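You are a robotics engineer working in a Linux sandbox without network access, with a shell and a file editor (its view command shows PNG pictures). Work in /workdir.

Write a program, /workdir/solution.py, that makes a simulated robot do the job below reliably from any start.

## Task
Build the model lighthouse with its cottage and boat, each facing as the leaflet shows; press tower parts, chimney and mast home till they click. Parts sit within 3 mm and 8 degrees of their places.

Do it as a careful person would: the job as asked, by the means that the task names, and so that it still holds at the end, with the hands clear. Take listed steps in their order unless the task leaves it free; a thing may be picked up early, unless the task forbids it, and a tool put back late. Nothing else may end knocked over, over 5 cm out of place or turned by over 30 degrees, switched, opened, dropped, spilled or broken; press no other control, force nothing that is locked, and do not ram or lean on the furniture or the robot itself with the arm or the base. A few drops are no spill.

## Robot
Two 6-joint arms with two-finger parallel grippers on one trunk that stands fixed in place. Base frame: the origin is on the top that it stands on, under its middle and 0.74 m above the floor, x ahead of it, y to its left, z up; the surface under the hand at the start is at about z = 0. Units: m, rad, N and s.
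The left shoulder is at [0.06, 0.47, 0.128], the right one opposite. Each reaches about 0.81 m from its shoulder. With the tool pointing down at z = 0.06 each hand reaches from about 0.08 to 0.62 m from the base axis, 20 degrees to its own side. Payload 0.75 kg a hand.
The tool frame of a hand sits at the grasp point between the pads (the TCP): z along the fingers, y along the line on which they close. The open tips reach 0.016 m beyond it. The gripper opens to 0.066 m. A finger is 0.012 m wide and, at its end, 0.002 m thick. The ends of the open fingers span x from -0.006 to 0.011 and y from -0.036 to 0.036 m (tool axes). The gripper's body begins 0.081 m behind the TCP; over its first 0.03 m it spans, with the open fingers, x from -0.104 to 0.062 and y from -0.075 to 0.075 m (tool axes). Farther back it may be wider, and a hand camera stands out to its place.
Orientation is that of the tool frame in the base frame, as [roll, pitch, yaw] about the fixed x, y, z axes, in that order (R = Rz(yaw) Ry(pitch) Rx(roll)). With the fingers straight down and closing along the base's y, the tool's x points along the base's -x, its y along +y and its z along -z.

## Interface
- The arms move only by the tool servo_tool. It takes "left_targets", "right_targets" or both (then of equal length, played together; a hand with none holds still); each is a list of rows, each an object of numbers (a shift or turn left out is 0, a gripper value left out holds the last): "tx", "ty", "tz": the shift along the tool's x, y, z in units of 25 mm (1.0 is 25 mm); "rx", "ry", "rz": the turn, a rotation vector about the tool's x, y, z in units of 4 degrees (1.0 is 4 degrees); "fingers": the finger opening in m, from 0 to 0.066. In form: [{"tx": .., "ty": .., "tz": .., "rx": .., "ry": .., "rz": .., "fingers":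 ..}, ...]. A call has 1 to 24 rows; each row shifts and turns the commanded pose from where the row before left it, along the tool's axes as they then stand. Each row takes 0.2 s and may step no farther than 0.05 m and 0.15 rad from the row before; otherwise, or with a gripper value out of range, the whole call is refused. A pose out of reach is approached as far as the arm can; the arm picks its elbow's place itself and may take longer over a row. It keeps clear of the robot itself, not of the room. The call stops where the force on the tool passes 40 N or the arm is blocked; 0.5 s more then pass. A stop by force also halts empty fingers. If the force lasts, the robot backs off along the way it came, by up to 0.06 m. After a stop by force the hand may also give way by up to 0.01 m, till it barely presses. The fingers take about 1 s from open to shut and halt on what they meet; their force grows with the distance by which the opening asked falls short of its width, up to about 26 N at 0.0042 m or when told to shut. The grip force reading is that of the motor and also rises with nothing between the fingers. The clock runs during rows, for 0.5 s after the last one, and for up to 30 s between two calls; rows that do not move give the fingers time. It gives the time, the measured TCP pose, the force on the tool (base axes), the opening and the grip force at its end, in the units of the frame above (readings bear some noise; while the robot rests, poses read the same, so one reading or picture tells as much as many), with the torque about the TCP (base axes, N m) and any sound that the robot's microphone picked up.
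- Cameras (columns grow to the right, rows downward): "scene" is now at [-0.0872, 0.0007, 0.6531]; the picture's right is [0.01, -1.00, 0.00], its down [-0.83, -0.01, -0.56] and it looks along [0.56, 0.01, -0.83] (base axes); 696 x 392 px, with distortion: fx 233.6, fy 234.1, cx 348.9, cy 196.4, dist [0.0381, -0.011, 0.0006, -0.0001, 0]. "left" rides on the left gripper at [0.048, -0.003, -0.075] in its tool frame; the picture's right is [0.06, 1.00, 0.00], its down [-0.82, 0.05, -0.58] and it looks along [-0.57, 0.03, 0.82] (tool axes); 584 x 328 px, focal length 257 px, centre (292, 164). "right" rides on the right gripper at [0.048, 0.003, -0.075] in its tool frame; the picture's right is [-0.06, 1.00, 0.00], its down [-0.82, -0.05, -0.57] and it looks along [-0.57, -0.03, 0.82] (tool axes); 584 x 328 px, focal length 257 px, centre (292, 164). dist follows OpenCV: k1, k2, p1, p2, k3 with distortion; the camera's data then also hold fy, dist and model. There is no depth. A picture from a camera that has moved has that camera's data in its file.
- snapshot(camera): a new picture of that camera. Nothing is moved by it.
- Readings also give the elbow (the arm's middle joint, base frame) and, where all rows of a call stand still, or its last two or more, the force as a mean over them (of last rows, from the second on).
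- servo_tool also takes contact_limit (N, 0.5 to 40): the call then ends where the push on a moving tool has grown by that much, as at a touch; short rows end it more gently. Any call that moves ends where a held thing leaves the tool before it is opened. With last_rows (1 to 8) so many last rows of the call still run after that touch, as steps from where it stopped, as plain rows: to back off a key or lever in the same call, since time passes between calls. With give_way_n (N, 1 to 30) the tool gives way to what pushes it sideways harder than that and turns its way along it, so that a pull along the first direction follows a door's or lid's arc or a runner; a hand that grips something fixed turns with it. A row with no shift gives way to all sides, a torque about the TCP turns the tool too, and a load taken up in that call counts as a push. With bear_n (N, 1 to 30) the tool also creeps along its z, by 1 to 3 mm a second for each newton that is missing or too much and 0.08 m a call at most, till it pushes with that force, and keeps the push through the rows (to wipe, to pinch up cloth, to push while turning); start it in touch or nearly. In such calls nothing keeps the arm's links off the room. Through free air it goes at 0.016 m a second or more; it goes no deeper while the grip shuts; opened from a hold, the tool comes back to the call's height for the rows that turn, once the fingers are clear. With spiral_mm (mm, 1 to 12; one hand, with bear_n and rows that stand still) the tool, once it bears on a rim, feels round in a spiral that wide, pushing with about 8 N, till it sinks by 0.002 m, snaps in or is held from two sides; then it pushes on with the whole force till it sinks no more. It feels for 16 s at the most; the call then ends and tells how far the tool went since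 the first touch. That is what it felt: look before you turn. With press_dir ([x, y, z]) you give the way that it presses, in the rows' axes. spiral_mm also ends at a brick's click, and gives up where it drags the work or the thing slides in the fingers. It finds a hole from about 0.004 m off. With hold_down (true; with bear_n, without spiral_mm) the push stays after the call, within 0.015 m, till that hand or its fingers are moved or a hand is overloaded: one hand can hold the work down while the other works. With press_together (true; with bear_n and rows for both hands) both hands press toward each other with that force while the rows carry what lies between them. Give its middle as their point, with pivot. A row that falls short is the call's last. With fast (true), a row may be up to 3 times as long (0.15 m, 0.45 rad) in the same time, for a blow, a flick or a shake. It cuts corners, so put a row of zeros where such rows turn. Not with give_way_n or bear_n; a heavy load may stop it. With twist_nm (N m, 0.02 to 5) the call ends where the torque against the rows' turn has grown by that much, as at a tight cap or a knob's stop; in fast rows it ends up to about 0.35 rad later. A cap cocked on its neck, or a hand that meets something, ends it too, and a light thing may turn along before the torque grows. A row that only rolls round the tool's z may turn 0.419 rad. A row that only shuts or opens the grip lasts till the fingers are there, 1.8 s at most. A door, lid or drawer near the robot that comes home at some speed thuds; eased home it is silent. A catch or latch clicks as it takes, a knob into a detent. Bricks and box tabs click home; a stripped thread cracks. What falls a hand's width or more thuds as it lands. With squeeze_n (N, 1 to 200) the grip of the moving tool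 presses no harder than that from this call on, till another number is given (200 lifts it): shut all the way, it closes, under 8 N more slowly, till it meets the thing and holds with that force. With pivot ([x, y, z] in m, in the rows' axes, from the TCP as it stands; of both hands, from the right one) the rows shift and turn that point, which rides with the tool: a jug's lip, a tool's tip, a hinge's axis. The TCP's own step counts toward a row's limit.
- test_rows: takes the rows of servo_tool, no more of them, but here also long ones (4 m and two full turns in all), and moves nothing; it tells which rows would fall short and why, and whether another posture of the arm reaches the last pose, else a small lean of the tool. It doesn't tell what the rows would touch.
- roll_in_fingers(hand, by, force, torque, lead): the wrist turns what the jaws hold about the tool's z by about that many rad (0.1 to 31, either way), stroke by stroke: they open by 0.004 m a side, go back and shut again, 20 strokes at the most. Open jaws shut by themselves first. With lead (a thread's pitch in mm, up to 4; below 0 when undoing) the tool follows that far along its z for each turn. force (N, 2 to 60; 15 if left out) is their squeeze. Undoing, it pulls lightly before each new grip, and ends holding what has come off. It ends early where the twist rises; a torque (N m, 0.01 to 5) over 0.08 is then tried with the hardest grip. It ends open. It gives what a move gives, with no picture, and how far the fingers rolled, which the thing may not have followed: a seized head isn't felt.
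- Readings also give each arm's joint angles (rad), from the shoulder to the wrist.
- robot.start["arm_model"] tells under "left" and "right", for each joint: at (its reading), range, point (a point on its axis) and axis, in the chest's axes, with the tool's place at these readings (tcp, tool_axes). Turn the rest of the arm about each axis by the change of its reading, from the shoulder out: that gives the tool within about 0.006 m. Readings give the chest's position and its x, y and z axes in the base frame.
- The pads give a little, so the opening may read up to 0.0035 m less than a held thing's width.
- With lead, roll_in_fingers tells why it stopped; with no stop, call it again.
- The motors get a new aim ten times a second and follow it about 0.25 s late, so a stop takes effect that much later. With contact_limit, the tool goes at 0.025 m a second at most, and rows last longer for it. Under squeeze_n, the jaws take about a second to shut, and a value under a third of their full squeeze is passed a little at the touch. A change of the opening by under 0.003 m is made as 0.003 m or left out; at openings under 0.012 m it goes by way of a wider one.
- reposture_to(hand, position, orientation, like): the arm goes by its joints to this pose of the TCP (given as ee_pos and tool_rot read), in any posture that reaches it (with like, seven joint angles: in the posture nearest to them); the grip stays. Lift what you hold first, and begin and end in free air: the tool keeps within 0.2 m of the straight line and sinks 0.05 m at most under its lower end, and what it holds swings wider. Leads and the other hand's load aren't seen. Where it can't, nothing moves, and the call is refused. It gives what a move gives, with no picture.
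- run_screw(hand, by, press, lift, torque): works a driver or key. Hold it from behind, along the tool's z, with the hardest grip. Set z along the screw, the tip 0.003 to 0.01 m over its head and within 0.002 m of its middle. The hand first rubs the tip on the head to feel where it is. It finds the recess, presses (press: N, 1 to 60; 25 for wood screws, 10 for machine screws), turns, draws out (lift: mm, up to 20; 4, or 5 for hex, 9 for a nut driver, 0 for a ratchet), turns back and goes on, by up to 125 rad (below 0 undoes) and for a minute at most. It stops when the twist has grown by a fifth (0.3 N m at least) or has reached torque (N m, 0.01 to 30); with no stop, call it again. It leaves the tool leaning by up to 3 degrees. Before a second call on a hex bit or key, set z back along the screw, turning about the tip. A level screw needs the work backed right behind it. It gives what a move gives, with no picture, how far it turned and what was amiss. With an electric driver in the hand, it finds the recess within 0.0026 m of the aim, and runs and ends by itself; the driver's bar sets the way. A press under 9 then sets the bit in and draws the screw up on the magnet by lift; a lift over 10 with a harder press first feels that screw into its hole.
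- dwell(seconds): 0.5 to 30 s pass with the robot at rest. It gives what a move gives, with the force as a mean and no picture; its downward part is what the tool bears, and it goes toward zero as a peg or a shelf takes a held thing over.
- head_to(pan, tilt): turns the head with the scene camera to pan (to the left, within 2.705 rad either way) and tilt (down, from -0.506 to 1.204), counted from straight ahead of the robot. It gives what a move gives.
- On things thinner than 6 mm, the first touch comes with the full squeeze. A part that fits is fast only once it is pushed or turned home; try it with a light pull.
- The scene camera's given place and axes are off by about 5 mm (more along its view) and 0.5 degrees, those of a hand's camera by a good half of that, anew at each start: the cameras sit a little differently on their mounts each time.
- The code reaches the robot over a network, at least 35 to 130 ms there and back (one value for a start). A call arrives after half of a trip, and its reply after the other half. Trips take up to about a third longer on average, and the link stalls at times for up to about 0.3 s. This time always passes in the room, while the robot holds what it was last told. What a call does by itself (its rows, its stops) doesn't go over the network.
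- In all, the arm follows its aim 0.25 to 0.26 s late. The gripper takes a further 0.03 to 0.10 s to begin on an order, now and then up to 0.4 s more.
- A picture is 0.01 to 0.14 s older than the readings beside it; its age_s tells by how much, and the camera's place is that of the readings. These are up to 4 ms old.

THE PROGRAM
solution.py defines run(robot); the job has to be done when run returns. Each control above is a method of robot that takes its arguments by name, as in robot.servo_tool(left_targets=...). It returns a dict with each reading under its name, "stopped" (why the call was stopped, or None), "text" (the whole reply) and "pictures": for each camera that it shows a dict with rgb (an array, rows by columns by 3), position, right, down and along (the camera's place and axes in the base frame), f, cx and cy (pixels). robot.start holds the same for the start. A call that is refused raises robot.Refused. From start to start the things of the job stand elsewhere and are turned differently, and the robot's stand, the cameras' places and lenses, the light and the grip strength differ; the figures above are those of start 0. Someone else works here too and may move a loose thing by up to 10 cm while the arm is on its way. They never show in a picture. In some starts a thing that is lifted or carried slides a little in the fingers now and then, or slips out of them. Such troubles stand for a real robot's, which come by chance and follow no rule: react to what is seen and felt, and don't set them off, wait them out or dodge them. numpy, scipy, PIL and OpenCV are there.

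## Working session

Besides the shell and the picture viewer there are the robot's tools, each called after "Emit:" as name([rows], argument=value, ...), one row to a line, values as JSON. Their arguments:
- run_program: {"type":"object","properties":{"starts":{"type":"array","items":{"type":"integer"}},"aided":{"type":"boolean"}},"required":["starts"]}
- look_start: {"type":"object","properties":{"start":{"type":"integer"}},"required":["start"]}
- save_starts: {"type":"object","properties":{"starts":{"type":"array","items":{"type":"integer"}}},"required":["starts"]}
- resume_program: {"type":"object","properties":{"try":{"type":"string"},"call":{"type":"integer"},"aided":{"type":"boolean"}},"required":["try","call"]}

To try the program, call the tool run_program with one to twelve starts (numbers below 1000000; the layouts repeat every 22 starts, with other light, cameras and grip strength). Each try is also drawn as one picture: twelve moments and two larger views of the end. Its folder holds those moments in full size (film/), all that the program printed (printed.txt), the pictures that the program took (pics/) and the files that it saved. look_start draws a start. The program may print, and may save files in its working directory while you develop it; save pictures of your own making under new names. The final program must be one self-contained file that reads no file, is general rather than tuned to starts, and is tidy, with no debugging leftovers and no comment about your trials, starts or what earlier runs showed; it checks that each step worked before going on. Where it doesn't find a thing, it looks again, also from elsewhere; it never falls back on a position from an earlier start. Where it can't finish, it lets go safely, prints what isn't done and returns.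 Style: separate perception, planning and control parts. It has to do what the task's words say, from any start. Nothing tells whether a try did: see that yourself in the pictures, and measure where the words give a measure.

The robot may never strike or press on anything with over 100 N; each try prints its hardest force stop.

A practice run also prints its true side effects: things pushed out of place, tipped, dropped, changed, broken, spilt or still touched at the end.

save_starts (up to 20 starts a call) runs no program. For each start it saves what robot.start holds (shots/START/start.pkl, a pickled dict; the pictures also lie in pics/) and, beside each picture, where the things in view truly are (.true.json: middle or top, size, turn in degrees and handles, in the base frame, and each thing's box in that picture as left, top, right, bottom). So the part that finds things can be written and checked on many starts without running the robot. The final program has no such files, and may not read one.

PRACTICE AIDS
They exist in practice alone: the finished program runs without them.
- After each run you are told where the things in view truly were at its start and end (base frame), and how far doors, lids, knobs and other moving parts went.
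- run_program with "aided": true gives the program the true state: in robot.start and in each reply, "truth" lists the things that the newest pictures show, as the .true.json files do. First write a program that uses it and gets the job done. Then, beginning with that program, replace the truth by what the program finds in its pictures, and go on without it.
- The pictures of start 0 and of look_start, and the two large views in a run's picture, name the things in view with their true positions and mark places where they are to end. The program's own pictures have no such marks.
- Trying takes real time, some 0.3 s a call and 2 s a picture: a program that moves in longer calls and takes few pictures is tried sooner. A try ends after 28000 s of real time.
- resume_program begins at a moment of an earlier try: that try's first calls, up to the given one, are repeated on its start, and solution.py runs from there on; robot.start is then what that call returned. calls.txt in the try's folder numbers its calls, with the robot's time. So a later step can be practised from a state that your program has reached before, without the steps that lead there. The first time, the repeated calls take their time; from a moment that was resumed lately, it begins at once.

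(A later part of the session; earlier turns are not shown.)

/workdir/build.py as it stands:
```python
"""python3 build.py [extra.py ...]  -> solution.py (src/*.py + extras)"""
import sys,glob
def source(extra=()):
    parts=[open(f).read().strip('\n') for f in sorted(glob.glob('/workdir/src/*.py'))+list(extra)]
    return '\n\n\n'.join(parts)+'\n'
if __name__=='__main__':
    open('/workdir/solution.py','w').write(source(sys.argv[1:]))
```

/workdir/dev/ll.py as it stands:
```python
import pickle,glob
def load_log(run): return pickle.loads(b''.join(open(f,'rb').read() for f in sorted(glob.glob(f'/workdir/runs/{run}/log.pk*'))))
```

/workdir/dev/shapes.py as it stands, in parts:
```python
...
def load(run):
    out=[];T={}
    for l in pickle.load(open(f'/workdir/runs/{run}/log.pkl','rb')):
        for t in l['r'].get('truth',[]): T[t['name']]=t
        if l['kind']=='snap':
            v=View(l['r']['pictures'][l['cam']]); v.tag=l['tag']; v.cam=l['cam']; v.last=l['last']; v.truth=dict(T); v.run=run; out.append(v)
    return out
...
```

```bash
cd /workdir && cat src/58_search.py
```

```text
# ======================================================================================
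# Perception: finding things whose place isn't known
# ======================================================================================

@dataclass(eq=False)
class Guess:
    kind: Kind
    pose: np.ndarray
    score: float
    level: bool = True    # it lies on level ground

    def doubt(self, shift, angle):
        return resting_doubt(self.kind, self.pose, shift, angle) if self.level else spread(shift + MM, angle)


def resting_doubt(kind, pose, shift, angle):
    """The covariance of a pose on level ground."""
    spins = kind.round and abs(pose[2, 2]) > 0.99
    return spread((shift, shift, 0.4 * MM), (0.15 * DEG, 0.15 * DEG, 0.1 * DEG if spins else angle))


def orientations(kind, rest, step):
    """A resting pose turned all round, with the piece's middle over the origin."""
    rest = shifted(rest, -apply(rest, kind.mesh.middle) * (1, 1, 0))
    upright = abs(rest[2, 2]) > 0.99
    angles = [0] if kind.round and upright else np.arange(0, 360 / (kind.fold if upright else 1 + kind.reversible), step)
    return frame(rotation=turn(2, np.array(angles) * DEG)) @ rest


def sampled(view, mask, seen, materials):
    """For points in a camera's frame: how much they look like the materials, and how much that counts."""
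    index = np.clip(np.rint(view.project(seen)), 0, view.size - 1).astype(int)
    weight = mask[index[..., 1], index[..., 0]] / np.maximum(norm(seen), 0.2) ** 2
    return view.likeness()[materials, index[..., 1], index[..., 0]], weight


def paint_scores(views, masks, mesh, pose, places):
    """How well the colours agree with a body in this pose, shifted to each of the places."""
    points, normals, paint = mesh.scatter(60)
    points, normals = apply(pose, points), normals @ pose[:3, :3].T
    total, weight = np.zeros(len(places)), np.full(len(places), 8.0)
    for view, mask in zip(views, masks):
        seen = apply(inverse(view.pose), places)[:, None] + points @ view.pose[:3, :3]
        likeness, shown = sampled(view, mask, seen, paint)
        shown *= np.maximum(-(unit(seen) * (normals @ view.pose[:3, :3])).sum(-1), 0)
        total += (shown * likeness).sum(1)
        weight += shown.sum(1)
    return total / weight


def blob_scores(views, masks, mesh, middles):
    """How much a small body's main colours show at these points, and how much around them."""
    main = np.flatnonzero(np.bincount(mesh.paint, mesh.areas) > 0.2 * mesh.areas.sum())
    ring = turn(2, np.arange(6) * 60 * DEG)[:, 0] * (1.2 * mesh.radius + 3 * MM)
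    totals, weights = np.zeros((2, len(middles))), np.ones((2, len(middles)))
    for view, mask in zip(views, masks):
        seen = apply(inverse(view.pose), middles)
        likeness, shown = sampled(view, mask, seen, main[:, None])
        totals[0] += likeness.max(0) * shown
        weights[0] += shown
        some = np.flatnonzero(shown)
        likeness, shown = sampled(view, mask, seen[some, None] + ring, main[:, None, None])
        totals[1, some] += (likeness.max(0) * shown).sum(1)
        weights[1, some] += shown.sum(1)
    return totals / weights


def colour_peaks(world, views, masks, kind, poses, allowed, count):
    """The places on the ground where the colours suit a piece best, each as a score and the poses that suit it."""
    mesh, small = kind.mesh, not kind.large
    places = ground_grid(np.clip(mesh.radius / 8, 2.5 * MM, 20 * MM))
    places = places[allowed(places)]
    around = np.zeros(len(places))
    if small:
        places[:, 2] = world.floor(places)
        within, around = blob_scores(views, masks, mesh, places + apply(poses[0], mesh.middle))
        order = np.argsort(around - within)[:1200]
        order = order[within[order] - around[order] > 0.1]
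        places, around = places[order], around[order]
    if not len(places):
        return []
    scores, peaks = np.array([paint_scores(views, masks, mesh, pose, places) for pose in poses]) - 0.7 * around, []
    while len(peaks) < count and scores.max() > 0.15:
        near = norm(places - places[scores.max(0).argmax()]) < 0.8 * mesh.radius + 5 * MM
        local = np.where(near, scores, 0)
        best = [index for index in np.argsort(-local.max(1))[:8 if small else None] if local[index].max() > 0.75 * local.max()]
        peaks.append((local.max(), [shifted(poses[index], places[local[index].argmax()]) for index in best]))
        scores[:, near] = 0
    return peaks


def appraise(world, views, kind, poses, level):
    """Fits a piece from rough poses at one place, and judges it by edges and colours in all views."""
    others, mesh = world.bodies(), kind.mesh
    outlines = [(view, view.outline([(mesh, poses[0])] + others)) for view in views]
    weights = {view: outline.share ** 2 * np.sqrt(len(outline.points) * outline.gap)
               for view, outline in outlines if outline is not None and outline.share > 0.25}
    ranked = sorted(weights, key=weights.get, reverse=True)[:3]
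    guesses = [Guess(kind, pose, 0.0, level) for pose in poses]
    for rank, view in enumerate(ranked):
        for guess in guesses:
            bodies = [(mesh, guess.pose)] + others
            outline = view.outline(bodies)
            doubt = guess.doubt(3 * MM, 3 * DEG) if rank else guess.doubt(3 * MM + mesh.radius / 10, 9 * DEG)
            fit = None if outline is None else register(view, bodies, doubt, outline)
            if fit is not None:
                merit = fit.quality * np.sqrt(colour_match(view, [(mesh, fit.pose)] + others))
                guess.score += merit * weights[view] / sum(weights[view] for view in ranked)
                guess.pose = guess.pose if rank else fit.pose
        guesses = sorted(guesses, key=lambda guess: -guess.score)[:3]
    return guesses[0]


def guess_places(world, views, kind, resting, allowed, count=3, level=True):
    """The best few explanations of the views by a piece in one of these resting poses. A lost one may lie on the model."""
    def guesses_on(grounds, allowed, most):
        known = [apply(thing.placed(), thing.kind.mesh.hull) for thing in world.present() if thing.kind.name not in grounds]
        masks = [view.usable & ~view.cover(known) for view in views]
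        peaks = [peak for rest in resting for peak in colour_peaks(world, views, masks, kind, orientations(kind, rest, 20), allowed, count)]
        return [appraise(world, views, kind, poses, level) for _, poses in sorted(peaks, key=lambda peak: -peak[0])[:most]]

    if kind.on and kind.name in world.things:
        guesses = guesses_on(["tray", "island"], lambda places: allowed(places) & ~built_over(world, places), 14)
        guesses += guesses_on(["tray", "island", *(thing.name for thing in world.fitted())],
                              lambda places: allowed(places) & built_over(world, places), 5)
        guesses = [guess for guess in guesses if built_over(world, apply(guess.pose, kind.mesh.scatter(60)[0])).mean() < 0.2]
    else:
        guesses = guesses_on(["tray"], allowed, 14)
    if kind.large:    # a fit across a large thing can agree with two or three of its sides
        variants = [frame((x, y, 0), turn(2, angle)) for x in (0, -0.025, 0.025) for y in (0, -0.025, 0.025) for angle in (0, np.pi / 2)]
        guesses = [appraise(world, views, kind, [guess.pose @ variant], level) for guess in guesses for variant in variants]
    return sorted((guess for guess in guesses if level or not sunk(world, guess)), key=lambda guess: -guess.score)


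def sunk(world, guess):
    points = apply(guess.pose, guess.kind.mesh.hull)
    return points[:, 2].min() < world.floor(points).min() - 3 * MM


def built_over(world, points):
    """Whether points lie in or under fitted pieces."""
    return world.floor(points) > np.maximum(points[:, 2] + 4 * MM, (ROCK_TOP + 1) * MM)


def footprint(kind, pose):
    return cv2.convexHull(apply(pose, kind.mesh.hull)[:, :2].astype("f4") / MM)


def outside_of(thing, points):
    """How far points lie outside the box around a thing, seen from above."""
    return (np.abs(apply(inverse(thing.placed()), points)) - np.abs(thing.kind.mesh.hull).max(0))[:, :2].max(1)


def taken(world, kind, pose):
    """Whether a known thing of a piece's own sort stands on the ground that the piece would take up."""
    own = footprint(kind, pose)
    others = [footprint(thing.kind, thing.placed()) for thing in world.present()
              if thing.parent is None and (thing.kind.large if kind.large else thing.kind.on)]
    return any(cv2.intersectConvexConvex(own, other)[0] > (0.06 if kind.large else 0.3) * min(cv2.contourArea(own), cv2.contourArea(other))
               for other in others)


def first_rests(kind):
    """How a piece is laid out at first: upright, and one that tips easily also on its side."""
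    return [shifted(rests(kind)[0], UP * 3 * MM * (kind.stand == "holder"))] + rests(kind)[1:] * (kind.name == "chimney")


def nearest_rest(kind, pose):
    """The resting pose that has the same side down as this pose."""
    return max(rests(kind), key=lambda rest: -abs(rest[2, 2] - pose[2, 2]) if kind.round else rest[2, :3] @ pose[2, :3])


def grounded(world, kind, pose):
    """The pose nearest to this one in which a piece rests on the ground."""
    spins = turn(2, np.arange(0, 360, 2 if kind.lathed else 360 // kind.fold) * DEG)
    ups = np.vstack([rest[2, :3] @ spins * (1, 1, sign) for rest in rests(kind) for sign in (1, -1)[:1 + kind.reversible]])
    rotation = Rotation.align_vectors(UP, pose[:3, :3] @ ups[(ups @ pose[2, :3]).argmax()])[0].as_matrix() @ pose[:3, :3]
    middle = apply(pose, kind.mesh.middle)
    height = world.floor(middle[None])[0] - (kind.mesh.hull @ rotation[2]).min()
    return frame(np.r_[(middle - rotation @ kind.mesh.middle)[:2], height], rotation)


def enter(world, guess):
    return world.put(guess.kind.name, guess.kind, guess.pose, guess.doubt(2 * MM, 5 * DEG), world.things["island"])


def identify(world, views, resting, allowed, thresholds):
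    """Enters the missing pieces that the views show, the clearest first. Gives them with their scores."""
    scores = {}
    for least in thresholds:
        guesses = [guess for kind in PARTS if not world.knows(kind.name)
                   for guess in guess_places(world, views, kind, resting(kind), lambda places: allowed(kind, places))]
        for guess in sorted(guesses, key=lambda guess: -guess.score):
            if guess.score > least and not world.knows(guess.kind.name) and not taken(world, guess.kind, guess.pose):
                thing = world.things.get(guess.kind.name)
                if thing is not None and norm(thing.middle() - apply(guess.pose, guess.kind.mesh.middle)) < 0.01:
                    thing.faintest *= 0.6    # it had only been overlooked
                scores[enter(world, guess)] = guess.score
    return scores


def recognise(world, views, thing, place):
    """Settles from close views how a piece lies at a place, trying the likely ways first. It is lost if it isn't there."""
    kind, thing.lost = thing.kind, True
    ways = [(first_rests(kind), True, -0.02), (rests(kind), True, 0.04), (tumbles(kind), False, 0.05)]
    best = appraise(world, views, kind, [grounded(world, kind, thing.placed())], True)
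    for resting, level, lead in ways if len(views) > 1 else ways[:1]:
        guesses = guess_places(world, views, kind, resting, lambda places: norm((places - place)[:, :2]) < 0.03, 2, level)
        if guesses and guesses[0].score > best.score + lead:
            best = guesses[0]
        if best.score > 0.68:
            break
    if best.score > (0.38 if best.level else 0.44) and world.ground.firm(apply(best.pose, kind.mesh.middle)[None], 0)[0]:
        enter(world, best)
    return best.score


def reconsider(world, views, thing):
    """Tries whether the views are better explained by a piece that stands askew at its place."""
    kind, seat, lost, thing.lost = thing.kind, world.own_seat(thing), thing.lost, True
    steps = [np.r_[UP * height * MM, turn(2, azimuth * DEG)[:, 0] * 18 * DEG]
             for height in (kind.depth / 2, kind.depth) for azimuth in range(0, 360, 45)]
    askew = appraise(world, views, kind, [nudge(seat, step) for step in steps], False)
    if askew.score > max(appraise(world, views, kind, [thing.placed()], True).score + 0.08, 0.4):
        world.reseat(thing, 0, spread(1.5 * MM, 3 * DEG))
        thing.pose, lost = inverse(thing.parent.placed()) @ askew.pose, False
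    thing.lost = lost


def reconsider_held(world, shot, thing, pivot):
    """Tries whether a shot is better explained by a piece that has slid far in the fingers, or turned far between their tips."""
    kind, pose, tool, thing.lost = thing.kind, thing.placed(), thing.parent.placed(), True
    poses = [nudge(frame(pivot), np.r_[0, 0, 0, tool[:3, 1] * angle * DEG]) @ shifted(pose, UP * height * MM - pivot)
             for angle in (0, -20, 20, -40, 40) for height in (0, 9, -9, -18, -27)]
    slipped = appraise(world, [shot.view], kind, poses, False)
    score = shot.qualities[thing.name] * np.sqrt(colour_match(shot.view, [(kind.mesh, pose)] + world.bodies()))
    thing.lost = False
    if slipped.score > max(score + 0.2, 0.5):
        thing.pose = inverse(tool) @ slipped.pose
        world.loosen(thing, spread(1.5 * MM, 3 * DEG))
        world.sight(shot, thing)


def facings(world, views, thing):
    """The poses in which a piece shows much the same outline, and how well the colours in the views suit each."""
    kind, pose, others = thing.kind, thing.placed(), world.bodies(thing)
    poses = pose @ frame(rotation=turn(2, np.arange(kind.facings) * 2 * np.pi / kind.facings))
    scores = np.zeros(len(poses))
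    for view in views:
        grids = [interior(view, [(kind.mesh, pose)] + others, 800) for pose in poses[[0, len(poses) // 2]]]
        pixels = np.vstack([grid[0] for grid in grids])
        if len(pixels) > 20:
            odds = np.array([likelihood(view.lookup(view.tones(), pixels), material) for material in range(len(MATERIALS))])
            odds[0] = odds[:3].max(0)
            odds = np.log(odds / odds[[0, *np.unique(kind.mesh.paint)]].max(0) + 0.02)
            paints = np.array([view.cast([(kind.mesh, pose)], pixels)[2] for pose in poses])
            scores += odds[paints, np.arange(len(pixels))].sum(1) * grids[0][2] / 2
    return poses, scores - scores.max()
```

View /workdir/runs/059_start208/film.png

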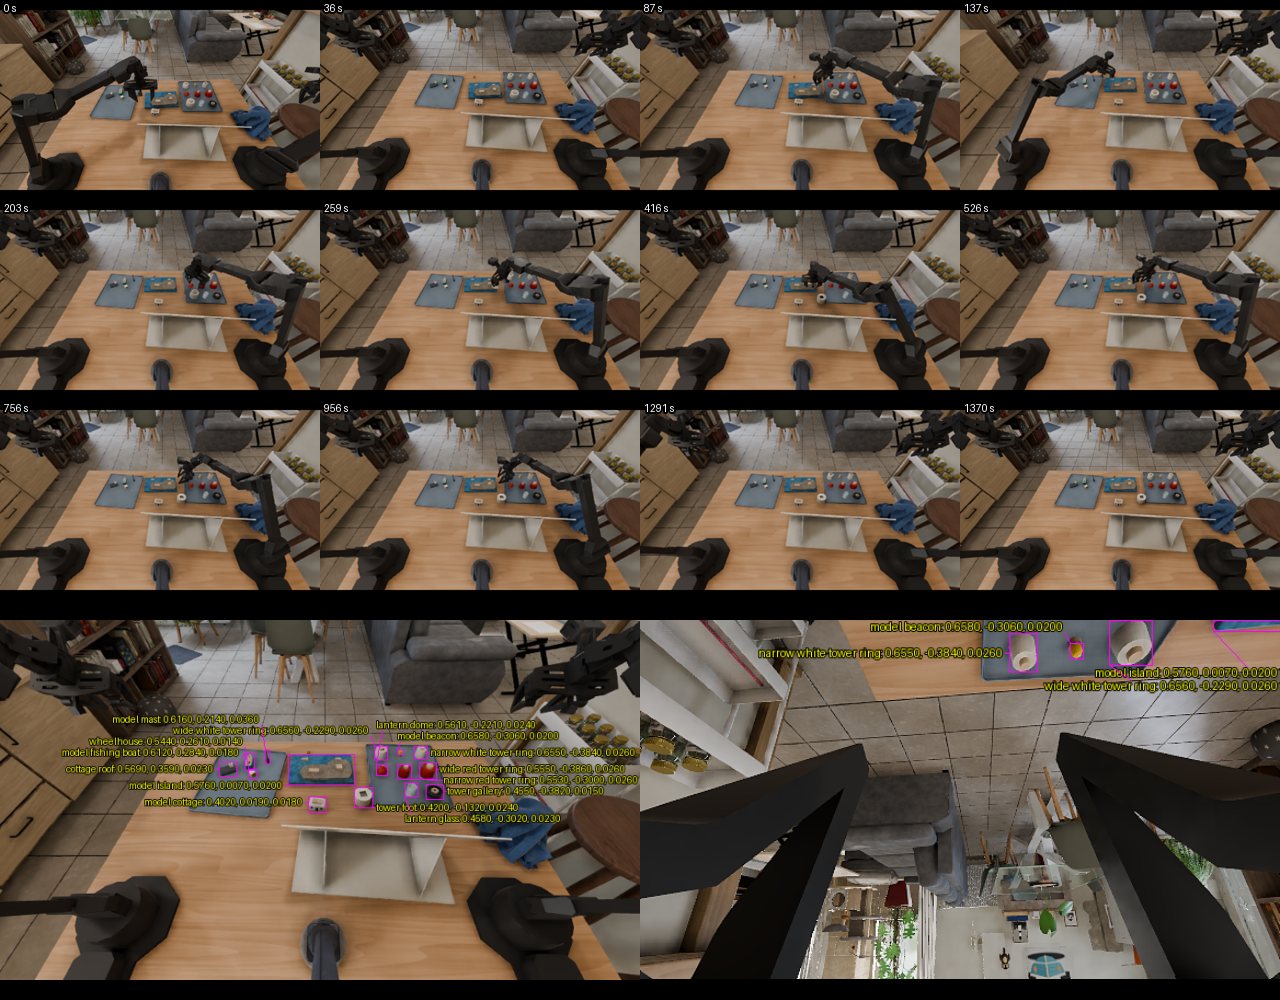

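```bash
cd /workdir && sed -n 70,140p dev/x_trace.py | cut -c1-260; cat dev/t65.py; cat > dev/x6.py <<'EOF'
CAP=3000; CAP_S=1150
exec(open('/workdir/dev/x_trace.py').read())
EOF
python3 build.py dev/x6.py; python3 - <<'EOF'
import json,glob,os
for s in (204,198):
    out=[]
    for f in sorted(glob.glob(f'/workdir/runs/059_start{s}/pics/*.json'),key=lambda f:int(os.path.basename(f).split('_')[0])):
        j=json.load(open(f)); p=j['position']; a=j['along']
        out.append('%s(%d %d %d)'%(os.path.basename(f)[:-5].replace('_right','R').replace('_left','L'),*[100*(p[i]+.095*a[i]) for i in range(3)]))
    print(s,' '.join(out[::3] if s==204 else out[78:130]))
EOF
```

```text
wrap_method(Arm,'travel',after=lambda a,r,*x:state(a,'travel'))
def begin(tag):
    def f(h,*a):
        FOCUS[0]=h.thing; m=h.move; T=(m.source if tag=='pick' else m.target)@m.hold.tool
        log('==',SPY.n,tag,h.thing.name,m.side,'top' if isinstance(h,Presser) else 'exact' if m.hold.exact else 'pinch','w%.0f'%(m.hold.width/MM),'lean %.0f'%np.degrees(np.arctan2(-T[2,0],-T[2,2])),'at',T[:3,3].round(3),'q',h.arm.tool.joints_for(T).round(2))
    return f
for nm in('grasp','fit','set_down'): wrap_method(Handler,nm,before=begin('pick' if nm=='grasp' else nm))
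wrap_method(Handler,'back_off',before=lambda h:log('==',SPY.n,'back off'))
wrap_method(Handler,'press',after=lambda h,r,*a:log('  pressed',h.miss()/MM))
wrap_method(World,'sits',after=lambda w,r,t,*a:0 if a else log('  sits',t.name,r,six(w.misfit(t))))
wrap_method(Scout,'accept',before=lambda s,t:log('  accept',six(s.world.misfit(t)),'owed',s.world.undone(t)))
def ins(s,t): FOCUS[0]=t; log('==',SPY.n,'inspect',t.name)
wrap_method(Scout,'inspect',before=ins,after=lambda s,r,t:log('  examined',t.examined,six(s.world.misfit(t))))
wrap_method(Stroke,'push',after=lambda s,r,f,b,*a:state(s.arm,('press%d' if sys._getframe(2).f_code.co_name=='press' else 'lower%d')%f))
wrap_method(Stroke,'lift',after=lambda s,r,f:state(s.arm,'lift'))
def ex(s,t,*a): FOCUS[0]=t; log('==',SPY.n,'examine',t.name,t.middle().round(3))
wrap_method(Scout,'examine',before=ex,after=lambda s,r,t,*a:log('  examined',t.examined,true_rel(s.world,t.name) if t.examined else ''))
def se(s,*a):
    m=[k.name for k in PARTS if not s.world.knows(k.name)]
    if m: log('==',SPY.n,'search',m)
wrap_method(Scout,'search',before=se)
wrap_method(Scout,'survey_table',before=lambda s:log('==',SPY.n,'survey_table'))
wrap_method(Job,'step',before=lambda j,k:checkpoint(j))
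wrap_method(Job,'press_again',before=lambda j,t:log('==',SPY.n,'press again',t.name))
wrap_method(Scout,'review',before=lambda s:log('==',SPY.n,'review'))
_identify=identify
def identify(*a):
    r=_identify(*a); log('  identified',' '.join('%s %.2f'%(short(t.name),v) for t,v in r.items())); return r
_recognise=recognise
def recognise(w,v,t,p):
    r=_recognise(w,v,t,p); log('  recognised %.2f'%r,not t.lost); return r
_facings=facings
def facings(*a):
    P,sc=_facings(*a); far=np.abs(wrap((np.arange(len(sc))-sc.argmax())*2*np.pi/len(sc)))>.22; log('  facings best',sc.argmax(),'margin %.0f'%-sc[far].max()); return P,sc
_init=Trouble.__init__
def init(self,*a): _init(self,*a); log('TROUBLE',SPY.n,str(self)[:200])
Trouble.__init__=init
if RESUME:
    def _resume(job,robot):
        job.__dict__.update(Upk(open('/workdir/runs/%s/ck%04d.pkl'%RESUME,'rb')).load().__dict__); SPY.n=RESUME[1]; job.prepare=lambda:job.__dict__.pop('prepare'); FIX and FIX(job)
    Job.__init__=_resume
if HOOK: HOOK()
_run=run
def run(robot):
    global SPY,T0
    SPY=Spy(robot); t=T0=time.time()
    try: _run(SPY)
    except Exception: log(traceback.format_exc()); print(traceback.format_exc()[-300:])
    finally:
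        print('calls',SPY.n,'real %.0f'%(time.time()-t))
        if KEEP:
            b=pickle.dumps((SPY.start,SPY.log))
            for i in range(0,len(b),35000000): open('log.pk%02d'%(i//35000000),'wb').write(b[i:i+35000000])
"""replays logged replies from a checkpoint through the present code till the calls differ. t65 run ck ncalls"""
import sys,os,glob
os.makedirs('/tmp/rp',exist_ok=True); os.chdir('/tmp/rp'); [os.remove(f) for f in glob.glob('*.jpg')]
for _f in sorted(glob.glob('/workdir/src/*.py')): exec(compile(open(_f).read(),_f,'exec'))
from ll import load_log
run_,c,cnt=sys.argv[1],int(sys.argv[2]),int(sys.argv[3]); ST,LL=load_log(run_); LL=[l for l in LL if l[2] is not None]
RESUME=(run_,c); CAP=c+cnt
def FIX(job):
    if not hasattr(job.world,'casts'):
        C=job.world.casts={s:[] for s in SIDES}
        for n,k,r in LL[:c]:
            if n=='snapshot' and k['camera'] in C and len(C[k['camera']])<25: View(r['pictures'][k['camera']],C[k['camera']]).tones()
    for t in job.world.things.values(): t.__dict__.setdefault('clarity',1.)
exec(open('/workdir/dev/x_trace.py').read()); KEEP=False
class Fake:
    start=ST; i=c
    class Refused(Exception): pass
    def __getattr__(s,name):
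        def call(**k):
            if LL[s.i][0]!=name or (name=='snapshot' and k!=LL[s.i][1]): raise SystemError('diverged at %d'%s.i)
            s.i+=1; return LL[s.i-1][2]
        return call
Job.wind_up=lambda s:0
exec(os.environ.get('X',''))
import contextlib
with contextlib.redirect_stdout(io.StringIO()): run(Fake())
print(''.join(l[:150].rstrip()+'\n' for l in open('log.txt') if l.split() and (l.split()[0] in('look','==','examined','sits','TROUBLE','recognised') or 'Error' in l.split()[0])))
204 000L(33 13 21) 004_scene(-2 0 58) 020L(40 1 14) 035R(45 -4 15) 048R(54 -37 19) 067R(44 -17 8) 084R(45 -15 10) 097R(45 -15 3) 120R(50 -1 7) 145R(52 -32 9) 158R(53 -31 2) 176R(50 -1 11) 199R(63 -17 9) 212R(64 -16 3) 232R(50 -1 14) 256R(52 -24 9) 269R(53 -22 2) 287R(50 -1 18) 309R(47 -7 18) 324R(49 -2 24) 357R(62 -32 9) 370R(63 -31 2) 388R(50 -1 21) 405R(49 -7 21) 420R(49 -2 27) 449R(43 -32 9) 462R(42 -31 2) 478R(50 -1 25) 496R(47 -7 24) 511R(49 -2 29) 545R(62 -25 9) 557R(63 -23 3) 578R(50 -2 26) 597R(47 -7 26) 613R(43 -23 7) 630R(44 -25 9) 647R(50 -1 26) 671L(46 2 26) 684R(50 -1 26) 718L(46 2 26) 731R(49 -2 29) 772L(50 -1 29) 810R(48 -4 32) 822R(49 -2 26) 864L(50 -1 25) 903R(48 -3 29) 945R(49 -3 31) 957R(50 -1 25) 987R(53 -15 3) 1003R(48 -4 31) 1017R(50 -1 27) 1040R(48 -3 33) 1052R(50 -1 27) 1083L(39 31 10) 1095L(38 31 3) 1115L(49 7 7) 1140L(43 6 7) 1151L(48 42 9) 1163L(49 43 2) 1180L(48 6 10) 1203L(50 12 11) 1215L(41 11 5) 1234L(41 12 7) 1247L(49 9 12) 1276L(55 41 9) 1288L(56 42 2) 1305L(56 9 5) 1330L(56 16 6) 1340L(56 30 7) 1359L(56 31 9) 1370L(56 8 7) 1392L(43 6 15) 1403L(63 25 3) 1421L(55 12 11) 1437L(57 11 5) 1465L(56 12 13) 1477L(57 11 7)
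198 451R(42 -39 9) 454R(42 -38 6) 458R(42 -37 3) 463R(42 -37 2) 473R(42 -39 9) 476R(49 -8 28) 481R(50 -6 24) 485R(50 -6 23) 490R(50 -6 23) 499R(48 -12 24) 503R(44 -7 26) 507R(49 -7 31) 510R(50 -7 29) 514R(50 -6 26) 519R(50 -6 25) 545R(62 -30 9) 548R(62 -29 7) 552R(63 -29 4) 557R(63 -28 3) 567R(61 -30 8) 571R(48 -8 30) 576R(50 -6 26) 580R(50 -6 25) 586R(50 -6 25) 596R(46 -11 26) 601L(46 -2 25) 608R(47 -32 9) 611R(47 -31 6) 615R(47 -30 4) 626R(46 -35 16) 631R(50 -24 15) 635R(44 -12 14) 638R(51 -16 13) 641R(47 -16 13) 645R(55 -32 15) 648R(57 -13 9) 654L(50 0 13) 661R(51 -14 14) 664R(35 -34 15) 667R(44 -14 14) 670R(51 -15 13) 678L(43 -1 16) 684R(55 -26 15) 687R(64 -14 9) 690R(66 -17 9) 694R(66 -17 9) 697R(52 -55 14) 700R(42 -44 7) 704R(39 -42 7) 707R(43 -41 7) 712R(14 -25 19) 717R(39 -42 7)
```

```bash
cd /workdir && python3 - <<'EOF'
import cv2,numpy as np
def sheet(s,names,out,cols=3):
    I=[]
    for n in names:
        im=cv2.imread(f'/workdir/runs/059_start{s}/pics/{n}.png'); cv2.putText(im,n,(5,18),0,.6,(0,255,255),2); I.append(im)
    while len(I)%cols: I.append(0*I[0])
    cv2.imwrite(out,np.vstack([np.hstack(I[i:i+cols]) for i in range(0,len(I),cols)]))
sheet(198,['608_right','611_right','615_right','626_right','631_right','635_right','638_right','645_right','684_right'],'/tmp/s198.jpg')
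sheet(208,['016_left','020_left','025_left','030_left','037_right','041_right','044_right','049_right','056_left'],'/tmp/s208.jpg')
EOF
```

```text
(no output)
```

View /tmp/s198.jpg

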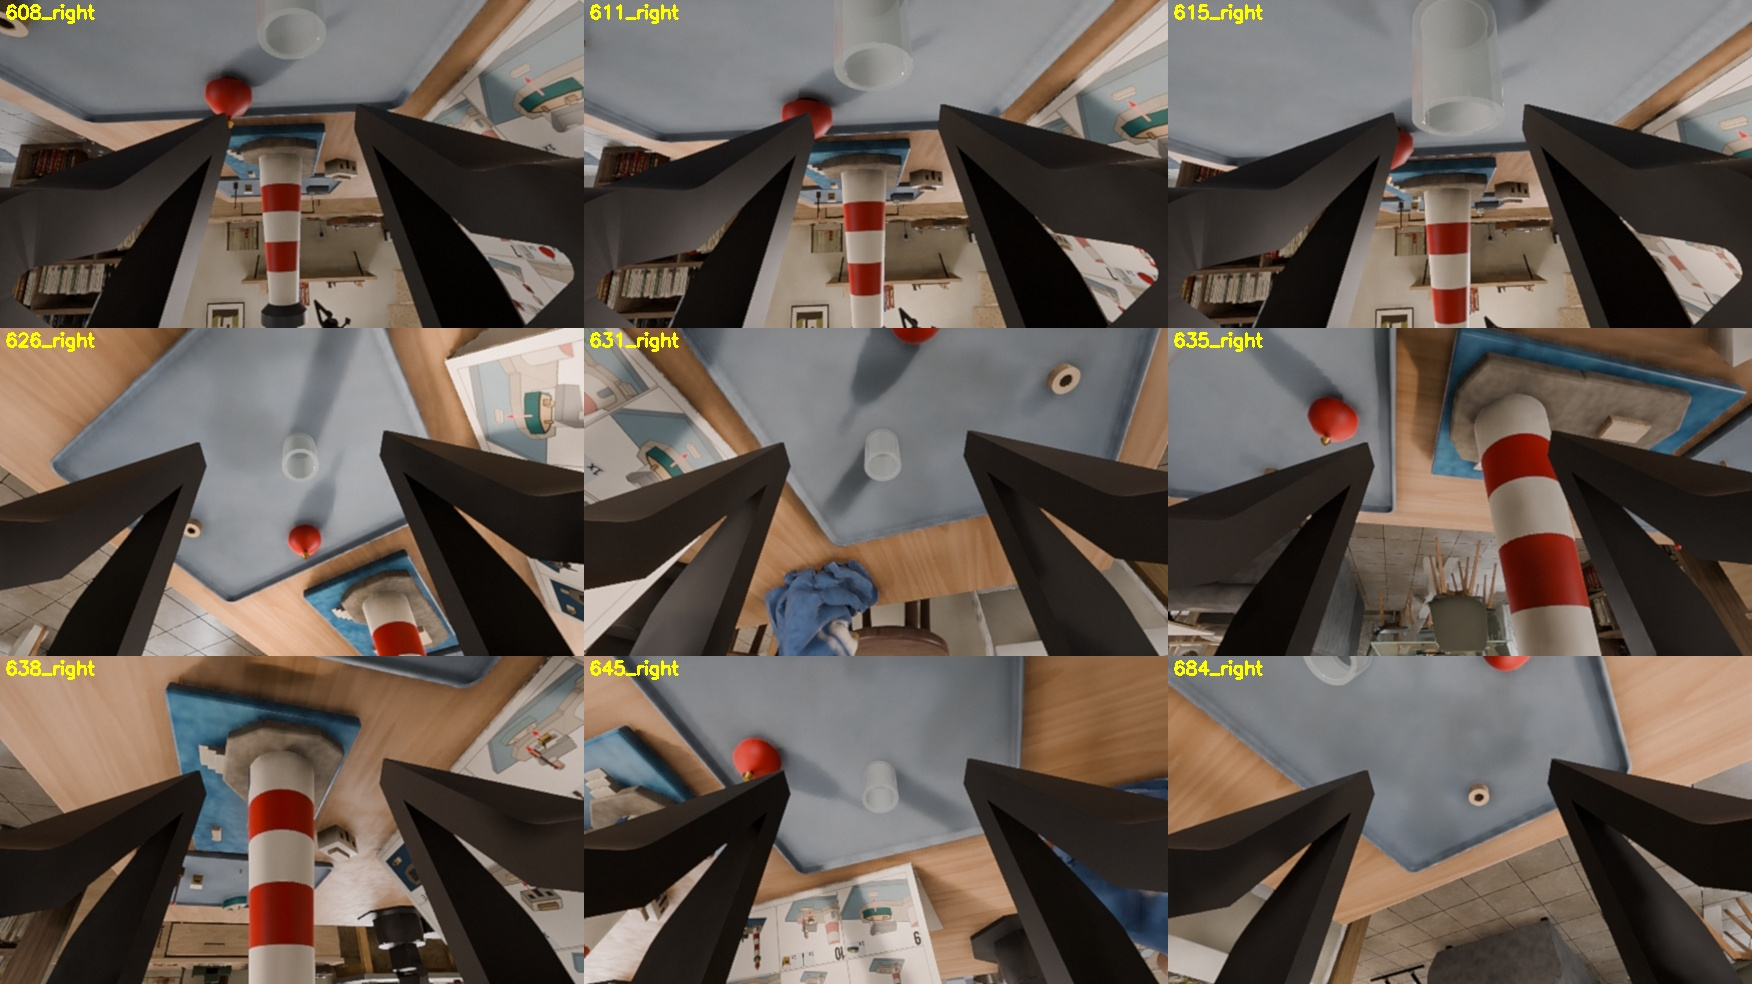

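View /tmp/s208.jpg

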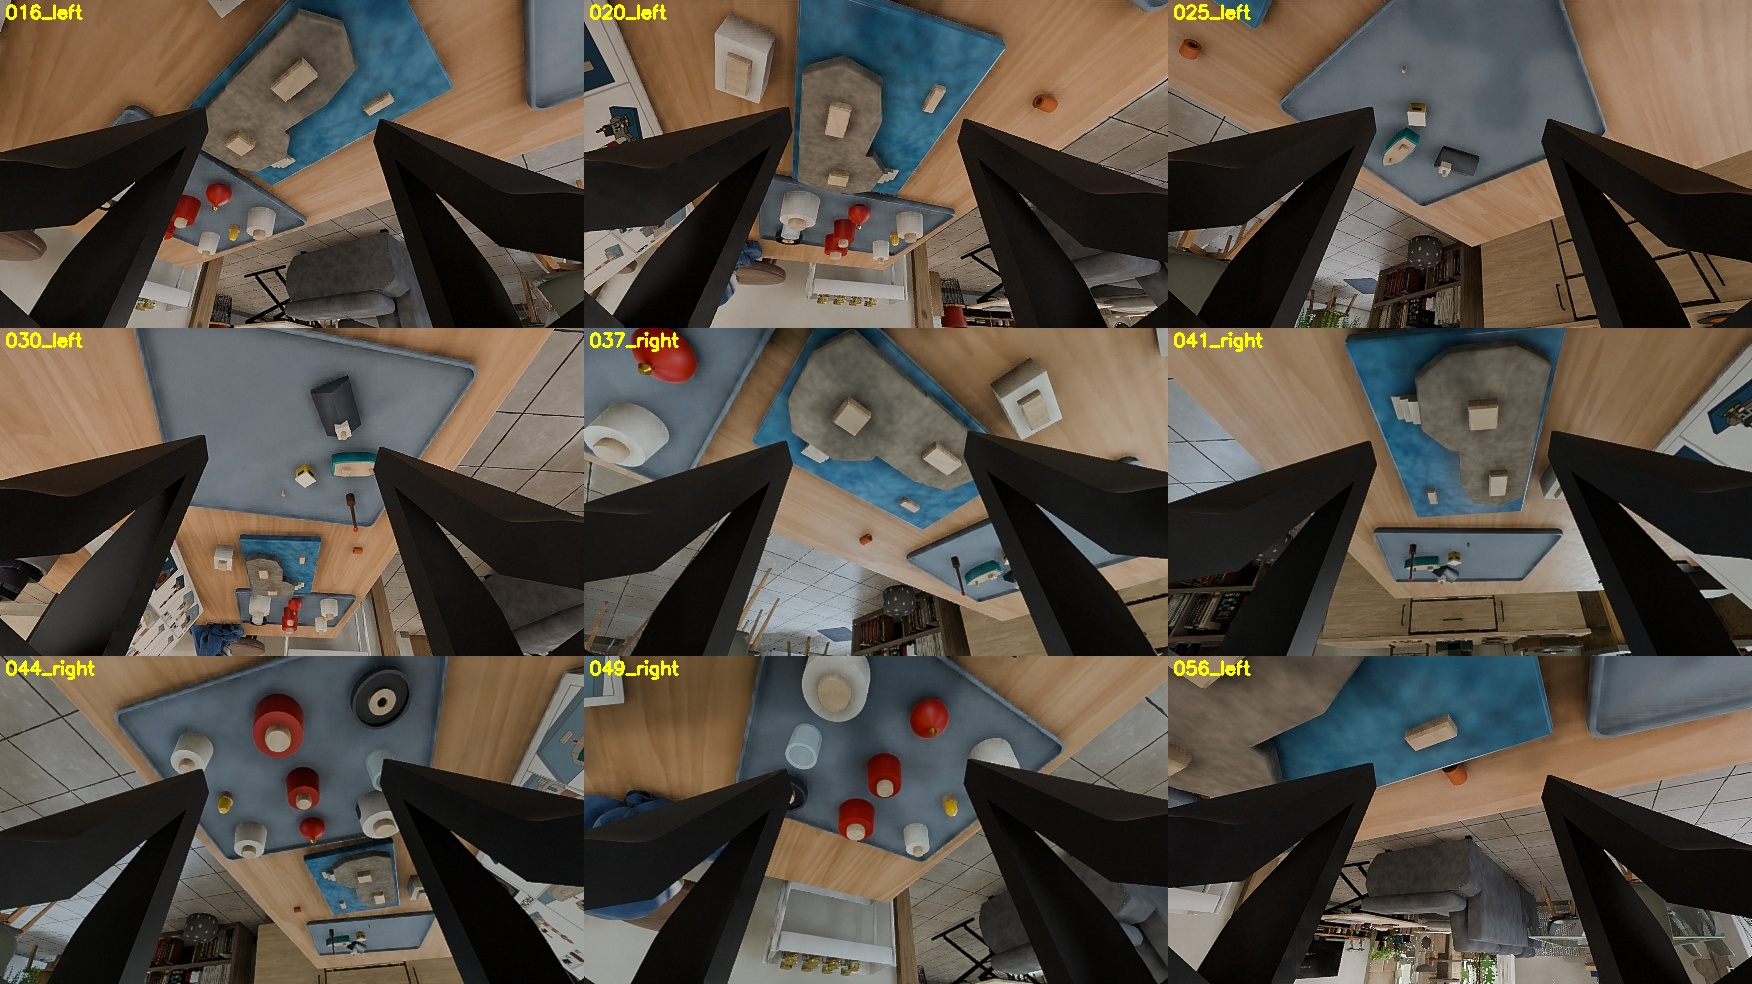

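Emit:
save_starts(starts=[198,208])

```text
shots/198: start.pkl, pics/000_scene.true.json, pics/000_right.true.json, pics/000_left.true.json
shots/208: start.pkl, pics/000_scene.true.json, pics/000_right.true.json, pics/000_left.true.json
```

```bash
cd /workdir && diff dev/src_056/40_vision.py src/40_vision.py; sed -n 1,125p src/40_vision.py; grep -n -A22 "^def colour_match" src/40_vision.py; grep -n "faintest\|pale" src/*.py
```

```text
# ======================================================================================
# Perception: pictures
# ======================================================================================

WORKSPACE = np.array([(0.43, 0), (0.37, 0.62)])    # the middle and the half sizes of the ground that the arms work on
SURE_FIT, GOOD_FIT, POOR_FIT = 0.5, 0.4, 0.25    # so much of a body's edges is found where it should be
GLANCING = 0.45    # the edges of doors and windows mislead when they are seen less squarely than this
SHOWING_THROUGH = 0.6    # so much of the edges of a clear body is plain to see
CAST_PLAY = np.array([0.03, 0.03, 0.25])    # by so much a camera's colour cast and brightness differ from picture to picture


class View:
    """One picture, with the pose of its camera and the bodies (mesh, pose) that are expected in it."""

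    def __init__(self, picture, casts=None):
        self.casts = [] if casts is None else casts    # the colour casts found in this camera's pictures so far
        rgb = np.asarray(picture["rgb"])
        self.focal, self.centre = picture["f"], np.array([picture["cx"], picture["cy"]]) - 0.5
        if "dist" in picture:
            lens = np.array([[self.focal, 0, self.centre[0]], [0, picture["fy"], self.centre[1]], [0, 0, 1]])
            ideal = lens.copy()
            ideal[1, 1] = self.focal
            rgb = cv2.undistort(rgb, lens, np.array(picture["dist"], float), None, ideal)
        self.image = cv2.GaussianBlur(rgb.astype("f4"), (0, 0), 0.6)
        self.size = np.array(rgb.shape[1::-1])
        axes = np.c_[picture["right"], picture["down"], picture["along"]]
        self.pose = frame(picture["position"], Rotation.from_matrix(axes).as_matrix())
        self.usable = np.pad(np.ones(self.size[::-1] - 6, bool), 3)
        self.maps = {}

    def project(self, seen):
        """Pixels of points in the camera's frame."""
        return seen[..., :2] / np.maximum(seen[..., 2:], 1e-4) * self.focal + self.centre

    def pixels(self, points):
        return self.project(apply(inverse(self.pose), points))

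    def rays(self, pixels):
        return np.concatenate([(pixels - self.centre) / self.focal, np.ones_like(pixels[..., :1])], -1)

    def lookup(self, table, pixels):
        index = np.clip(np.rint(pixels), 0, self.size - 1).astype(int)
        return table[index[..., 1], index[..., 0]]

    def colours(self, pixels):
        pixels = pixels.astype("f4")
        return cv2.remap(self.image, pixels[..., 0], pixels[..., 1], cv2.INTER_LINEAR, borderMode=cv2.BORDER_REPLICATE)

    def slopes(self):
        """For each of eight directions, how clear an edge runs across it at each pixel (0 to 1)."""
        if "slopes" not in self.maps:
            smooth = cv2.GaussianBlur(self.image, (0, 0), 0.8)
            across, down = (cv2.Sobel(smooth, -1, *order) / 8 for order in ((1, 0), (0, 1)))
            sizes = np.array([contrast(across * np.float32(np.cos(a)) + down * np.float32(np.sin(a)), smooth)
                              for a in np.arange(8) * np.pi / 8])
            clear = np.tanh(sizes / 0.07) * (sizes / (sizes.max(0) + 1e-6)) ** 3 * self.usable
            self.maps["slopes"] = np.moveaxis(clear, 0, -1).astype("f4")
        return self.maps["slopes"]

    def ground(self, pixels):
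        """Where the rays of pixels meet the table's plane."""
        rays = self.rays(pixels) @ self.pose[:3, :3].T
        return self.pose[:3, 3] - rays * (self.pose[2, 3] / np.minimum(rays[..., 2:], -1e-3))

    def tones(self):
        """The picture in the palette's terms, balanced so that the table and the trays have their usual colours."""
        if "tones" not in self.maps:
            logs = np.log(self.image + 8)
            tones = np.stack([logs[..., 0] - logs[..., 1], logs[..., 2] - logs[..., 1], logs.mean(-1)], -1)
            pixels = np.mgrid[:self.size[0]:4, :self.size[1]:4].reshape(2, -1).T
            pixels = pixels[in_workspace(self.ground(pixels)) & self.lookup(self.usable, pixels)]
            offsets = np.vstack([self.lookup(tones, pixels) - PALETTE[name][:3] for name in ("table", "tray")])
            cast = np.zeros(3)
            for width in (2, 1.5, 1, 1):
                weights = np.exp(-0.5 * (((offsets - cast) / (0.05, 0.05, 0.3) / width) ** 2).sum(1))
                cast = weights @ offsets / (weights.sum() + 5)
            self.casts.append(cast)
            usual = np.median(self.casts, 0)
            self.maps["tones"] = (tones - np.clip(cast, usual - CAST_PLAY, usual + CAST_PLAY)).astype("f4")
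        return self.maps["tones"]

    def likeness(self):
        """For each material and pixel, how much more the pixel looks like it than like the bare ground (0 to 1)."""
        if "likeness" not in self.maps:
            odds = np.array([likelihood(self.tones(), material) for material in range(len(MATERIALS))], "f4")
            ground = odds[:3].sum(0) - odds * (np.arange(len(odds)) < 3)[:, None, None]
            self.maps["likeness"] = (odds / (odds + ground + 1e-6)).astype("f2")
        return self.maps["likeness"]

    def cover(self, clouds, margin=0):
        """The pixels inside the convex hulls of clouds of points."""
        covered = np.zeros(self.usable.shape, "u1")
        for cloud in clouds:
            seen = apply(inverse(self.pose), cloud)
            if seen[:, 2].max() > 0.02:
                pixels = self.project(np.c_[seen[:, :2], np.maximum(seen[:, 2], 0.005)])
                cv2.fillConvexPoly(covered, cv2.convexHull(np.rint(pixels).astype("i4")), 1)
        return cv2.dilate(covered, np.ones((2 * margin + 1,) * 2, "u1")) > 0

    def cast(self, bodies, pixels):
        """Depth, index of the body and material that each pixel shows."""
        rays, to_camera = self.rays(pixels), inverse(self.pose)
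        depth, which, paint = np.full(len(rays), 9.0), np.full(len(rays), -1), np.zeros(len(rays), int)
        for index, (mesh, pose) in enumerate(bodies):
            corners, chosen = apply(to_camera @ pose, mesh.corners), np.arange(len(rays))
            if corners[:, 2].min() > 0.005:
                box = self.project(corners)
                chosen = np.flatnonzero(((pixels >= box.min(0)) & (pixels <= box.max(0))).all(1))
            if not len(chosen) or corners[:, 2].max() < 0.005:
                continue
            facing = np.flatnonzero((mesh.normals @ (to_camera @ pose)[:3, :3].T * corners[mesh.faces[:, 0]]).sum(1) < 0)
            if not len(facing):
                continue
            triangles = corners[mesh.faces[facing].T]
            walls = np.cross(triangles, np.roll(triangles, -1, 0))
            sides = rays[chosen] @ np.swapaxes(walls, 1, 2)
            volume = (walls[0] * triangles[2]).sum(1)
            hits = np.where(sides.max(0) <= 0, volume / np.minimum(sides.sum(0), -1e-20), 9.0)
            first, nearest = hits.argmin(1), hits.min(1)
            nearer = nearest < depth[chosen]
            hit = chosen[nearer]
            depth[hit], which[hit], paint[hit] = nearest[nearer], index, mesh.paint[facing[first[nearer]]]
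        return depth, which, paint

    def outline(self, bodies, most=160):
259:def colour_match(view, bodies):
260-    pixels, paint, _ = interior(view, bodies)
261-    index = np.clip(np.rint(pixels), 0, view.size - 1).astype(int)
262-    return view.likeness()[paint, index[:, 1], index[:, 0]].astype(float).sum() / (len(paint) + 1)
263-
264-
265-def refine(view, bodies, expected, prior, reaches=(5, 3.5, 2.5, 2)):
266-    """Fits the first body to the edges near it; prior is the covariance of its pose about the expected one."""
267-    (mesh, pose), others = bodies[0], list(bodies[1:])
268-    stiffness = np.linalg.inv(prior)
269-    outline = None
270-    for stage, reach in enumerate(reaches):
271-        if stage % 2 == 0:
272-            outline = view.outline([(mesh, pose)] + others)
273-            if outline is None:
274-                return None
275-        pixels = view.pixels(apply(pose, outline.points))
276-        offsets, clear = view.find_edges(pixels, outline, reach)
277-        goals = (pixels * outline.normals).sum(1) + offsets
278-        for _ in range(3):
279-            misses = goals - (view.pixels(apply(pose, outline.points)) * outline.normals).sum(1)
280-            matrix = view.sensitivity(pose, outline)
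281-            weights = clear / (1 + (misses / (0.3 * reach)) ** 2) * min(outline.gap / 3, 1.5)
src/20_shapes.py:105:        self.pale = MATERIALS[np.bincount(self.paint, self.areas).argmax()] in ("white", "glass")    # it takes on the colours around it
src/40_vision.py:66:        """The picture in the palette's terms, balanced so that the table and the trays have their usual colours."""
src/50_belief.py:103:        self.faintest = POOR_FIT / (1 + kind.mesh.clear)    # a fit that is worse than this means that it isn't there
src/55_world.py:216:                      fit.quality * np.clip(colours, 0.6 * thing.kind.mesh.pale, 1), outline.share)
src/55_world.py:242:        if found.quality < thing.faintest and found.share > 0.45:
src/58_search.py:197:                    thing.faintest *= 0.6    # it had only been overlooked
src/85_hands.py:106:        if shot.qualities.get(thing.name, 1) < thing.faintest:
```

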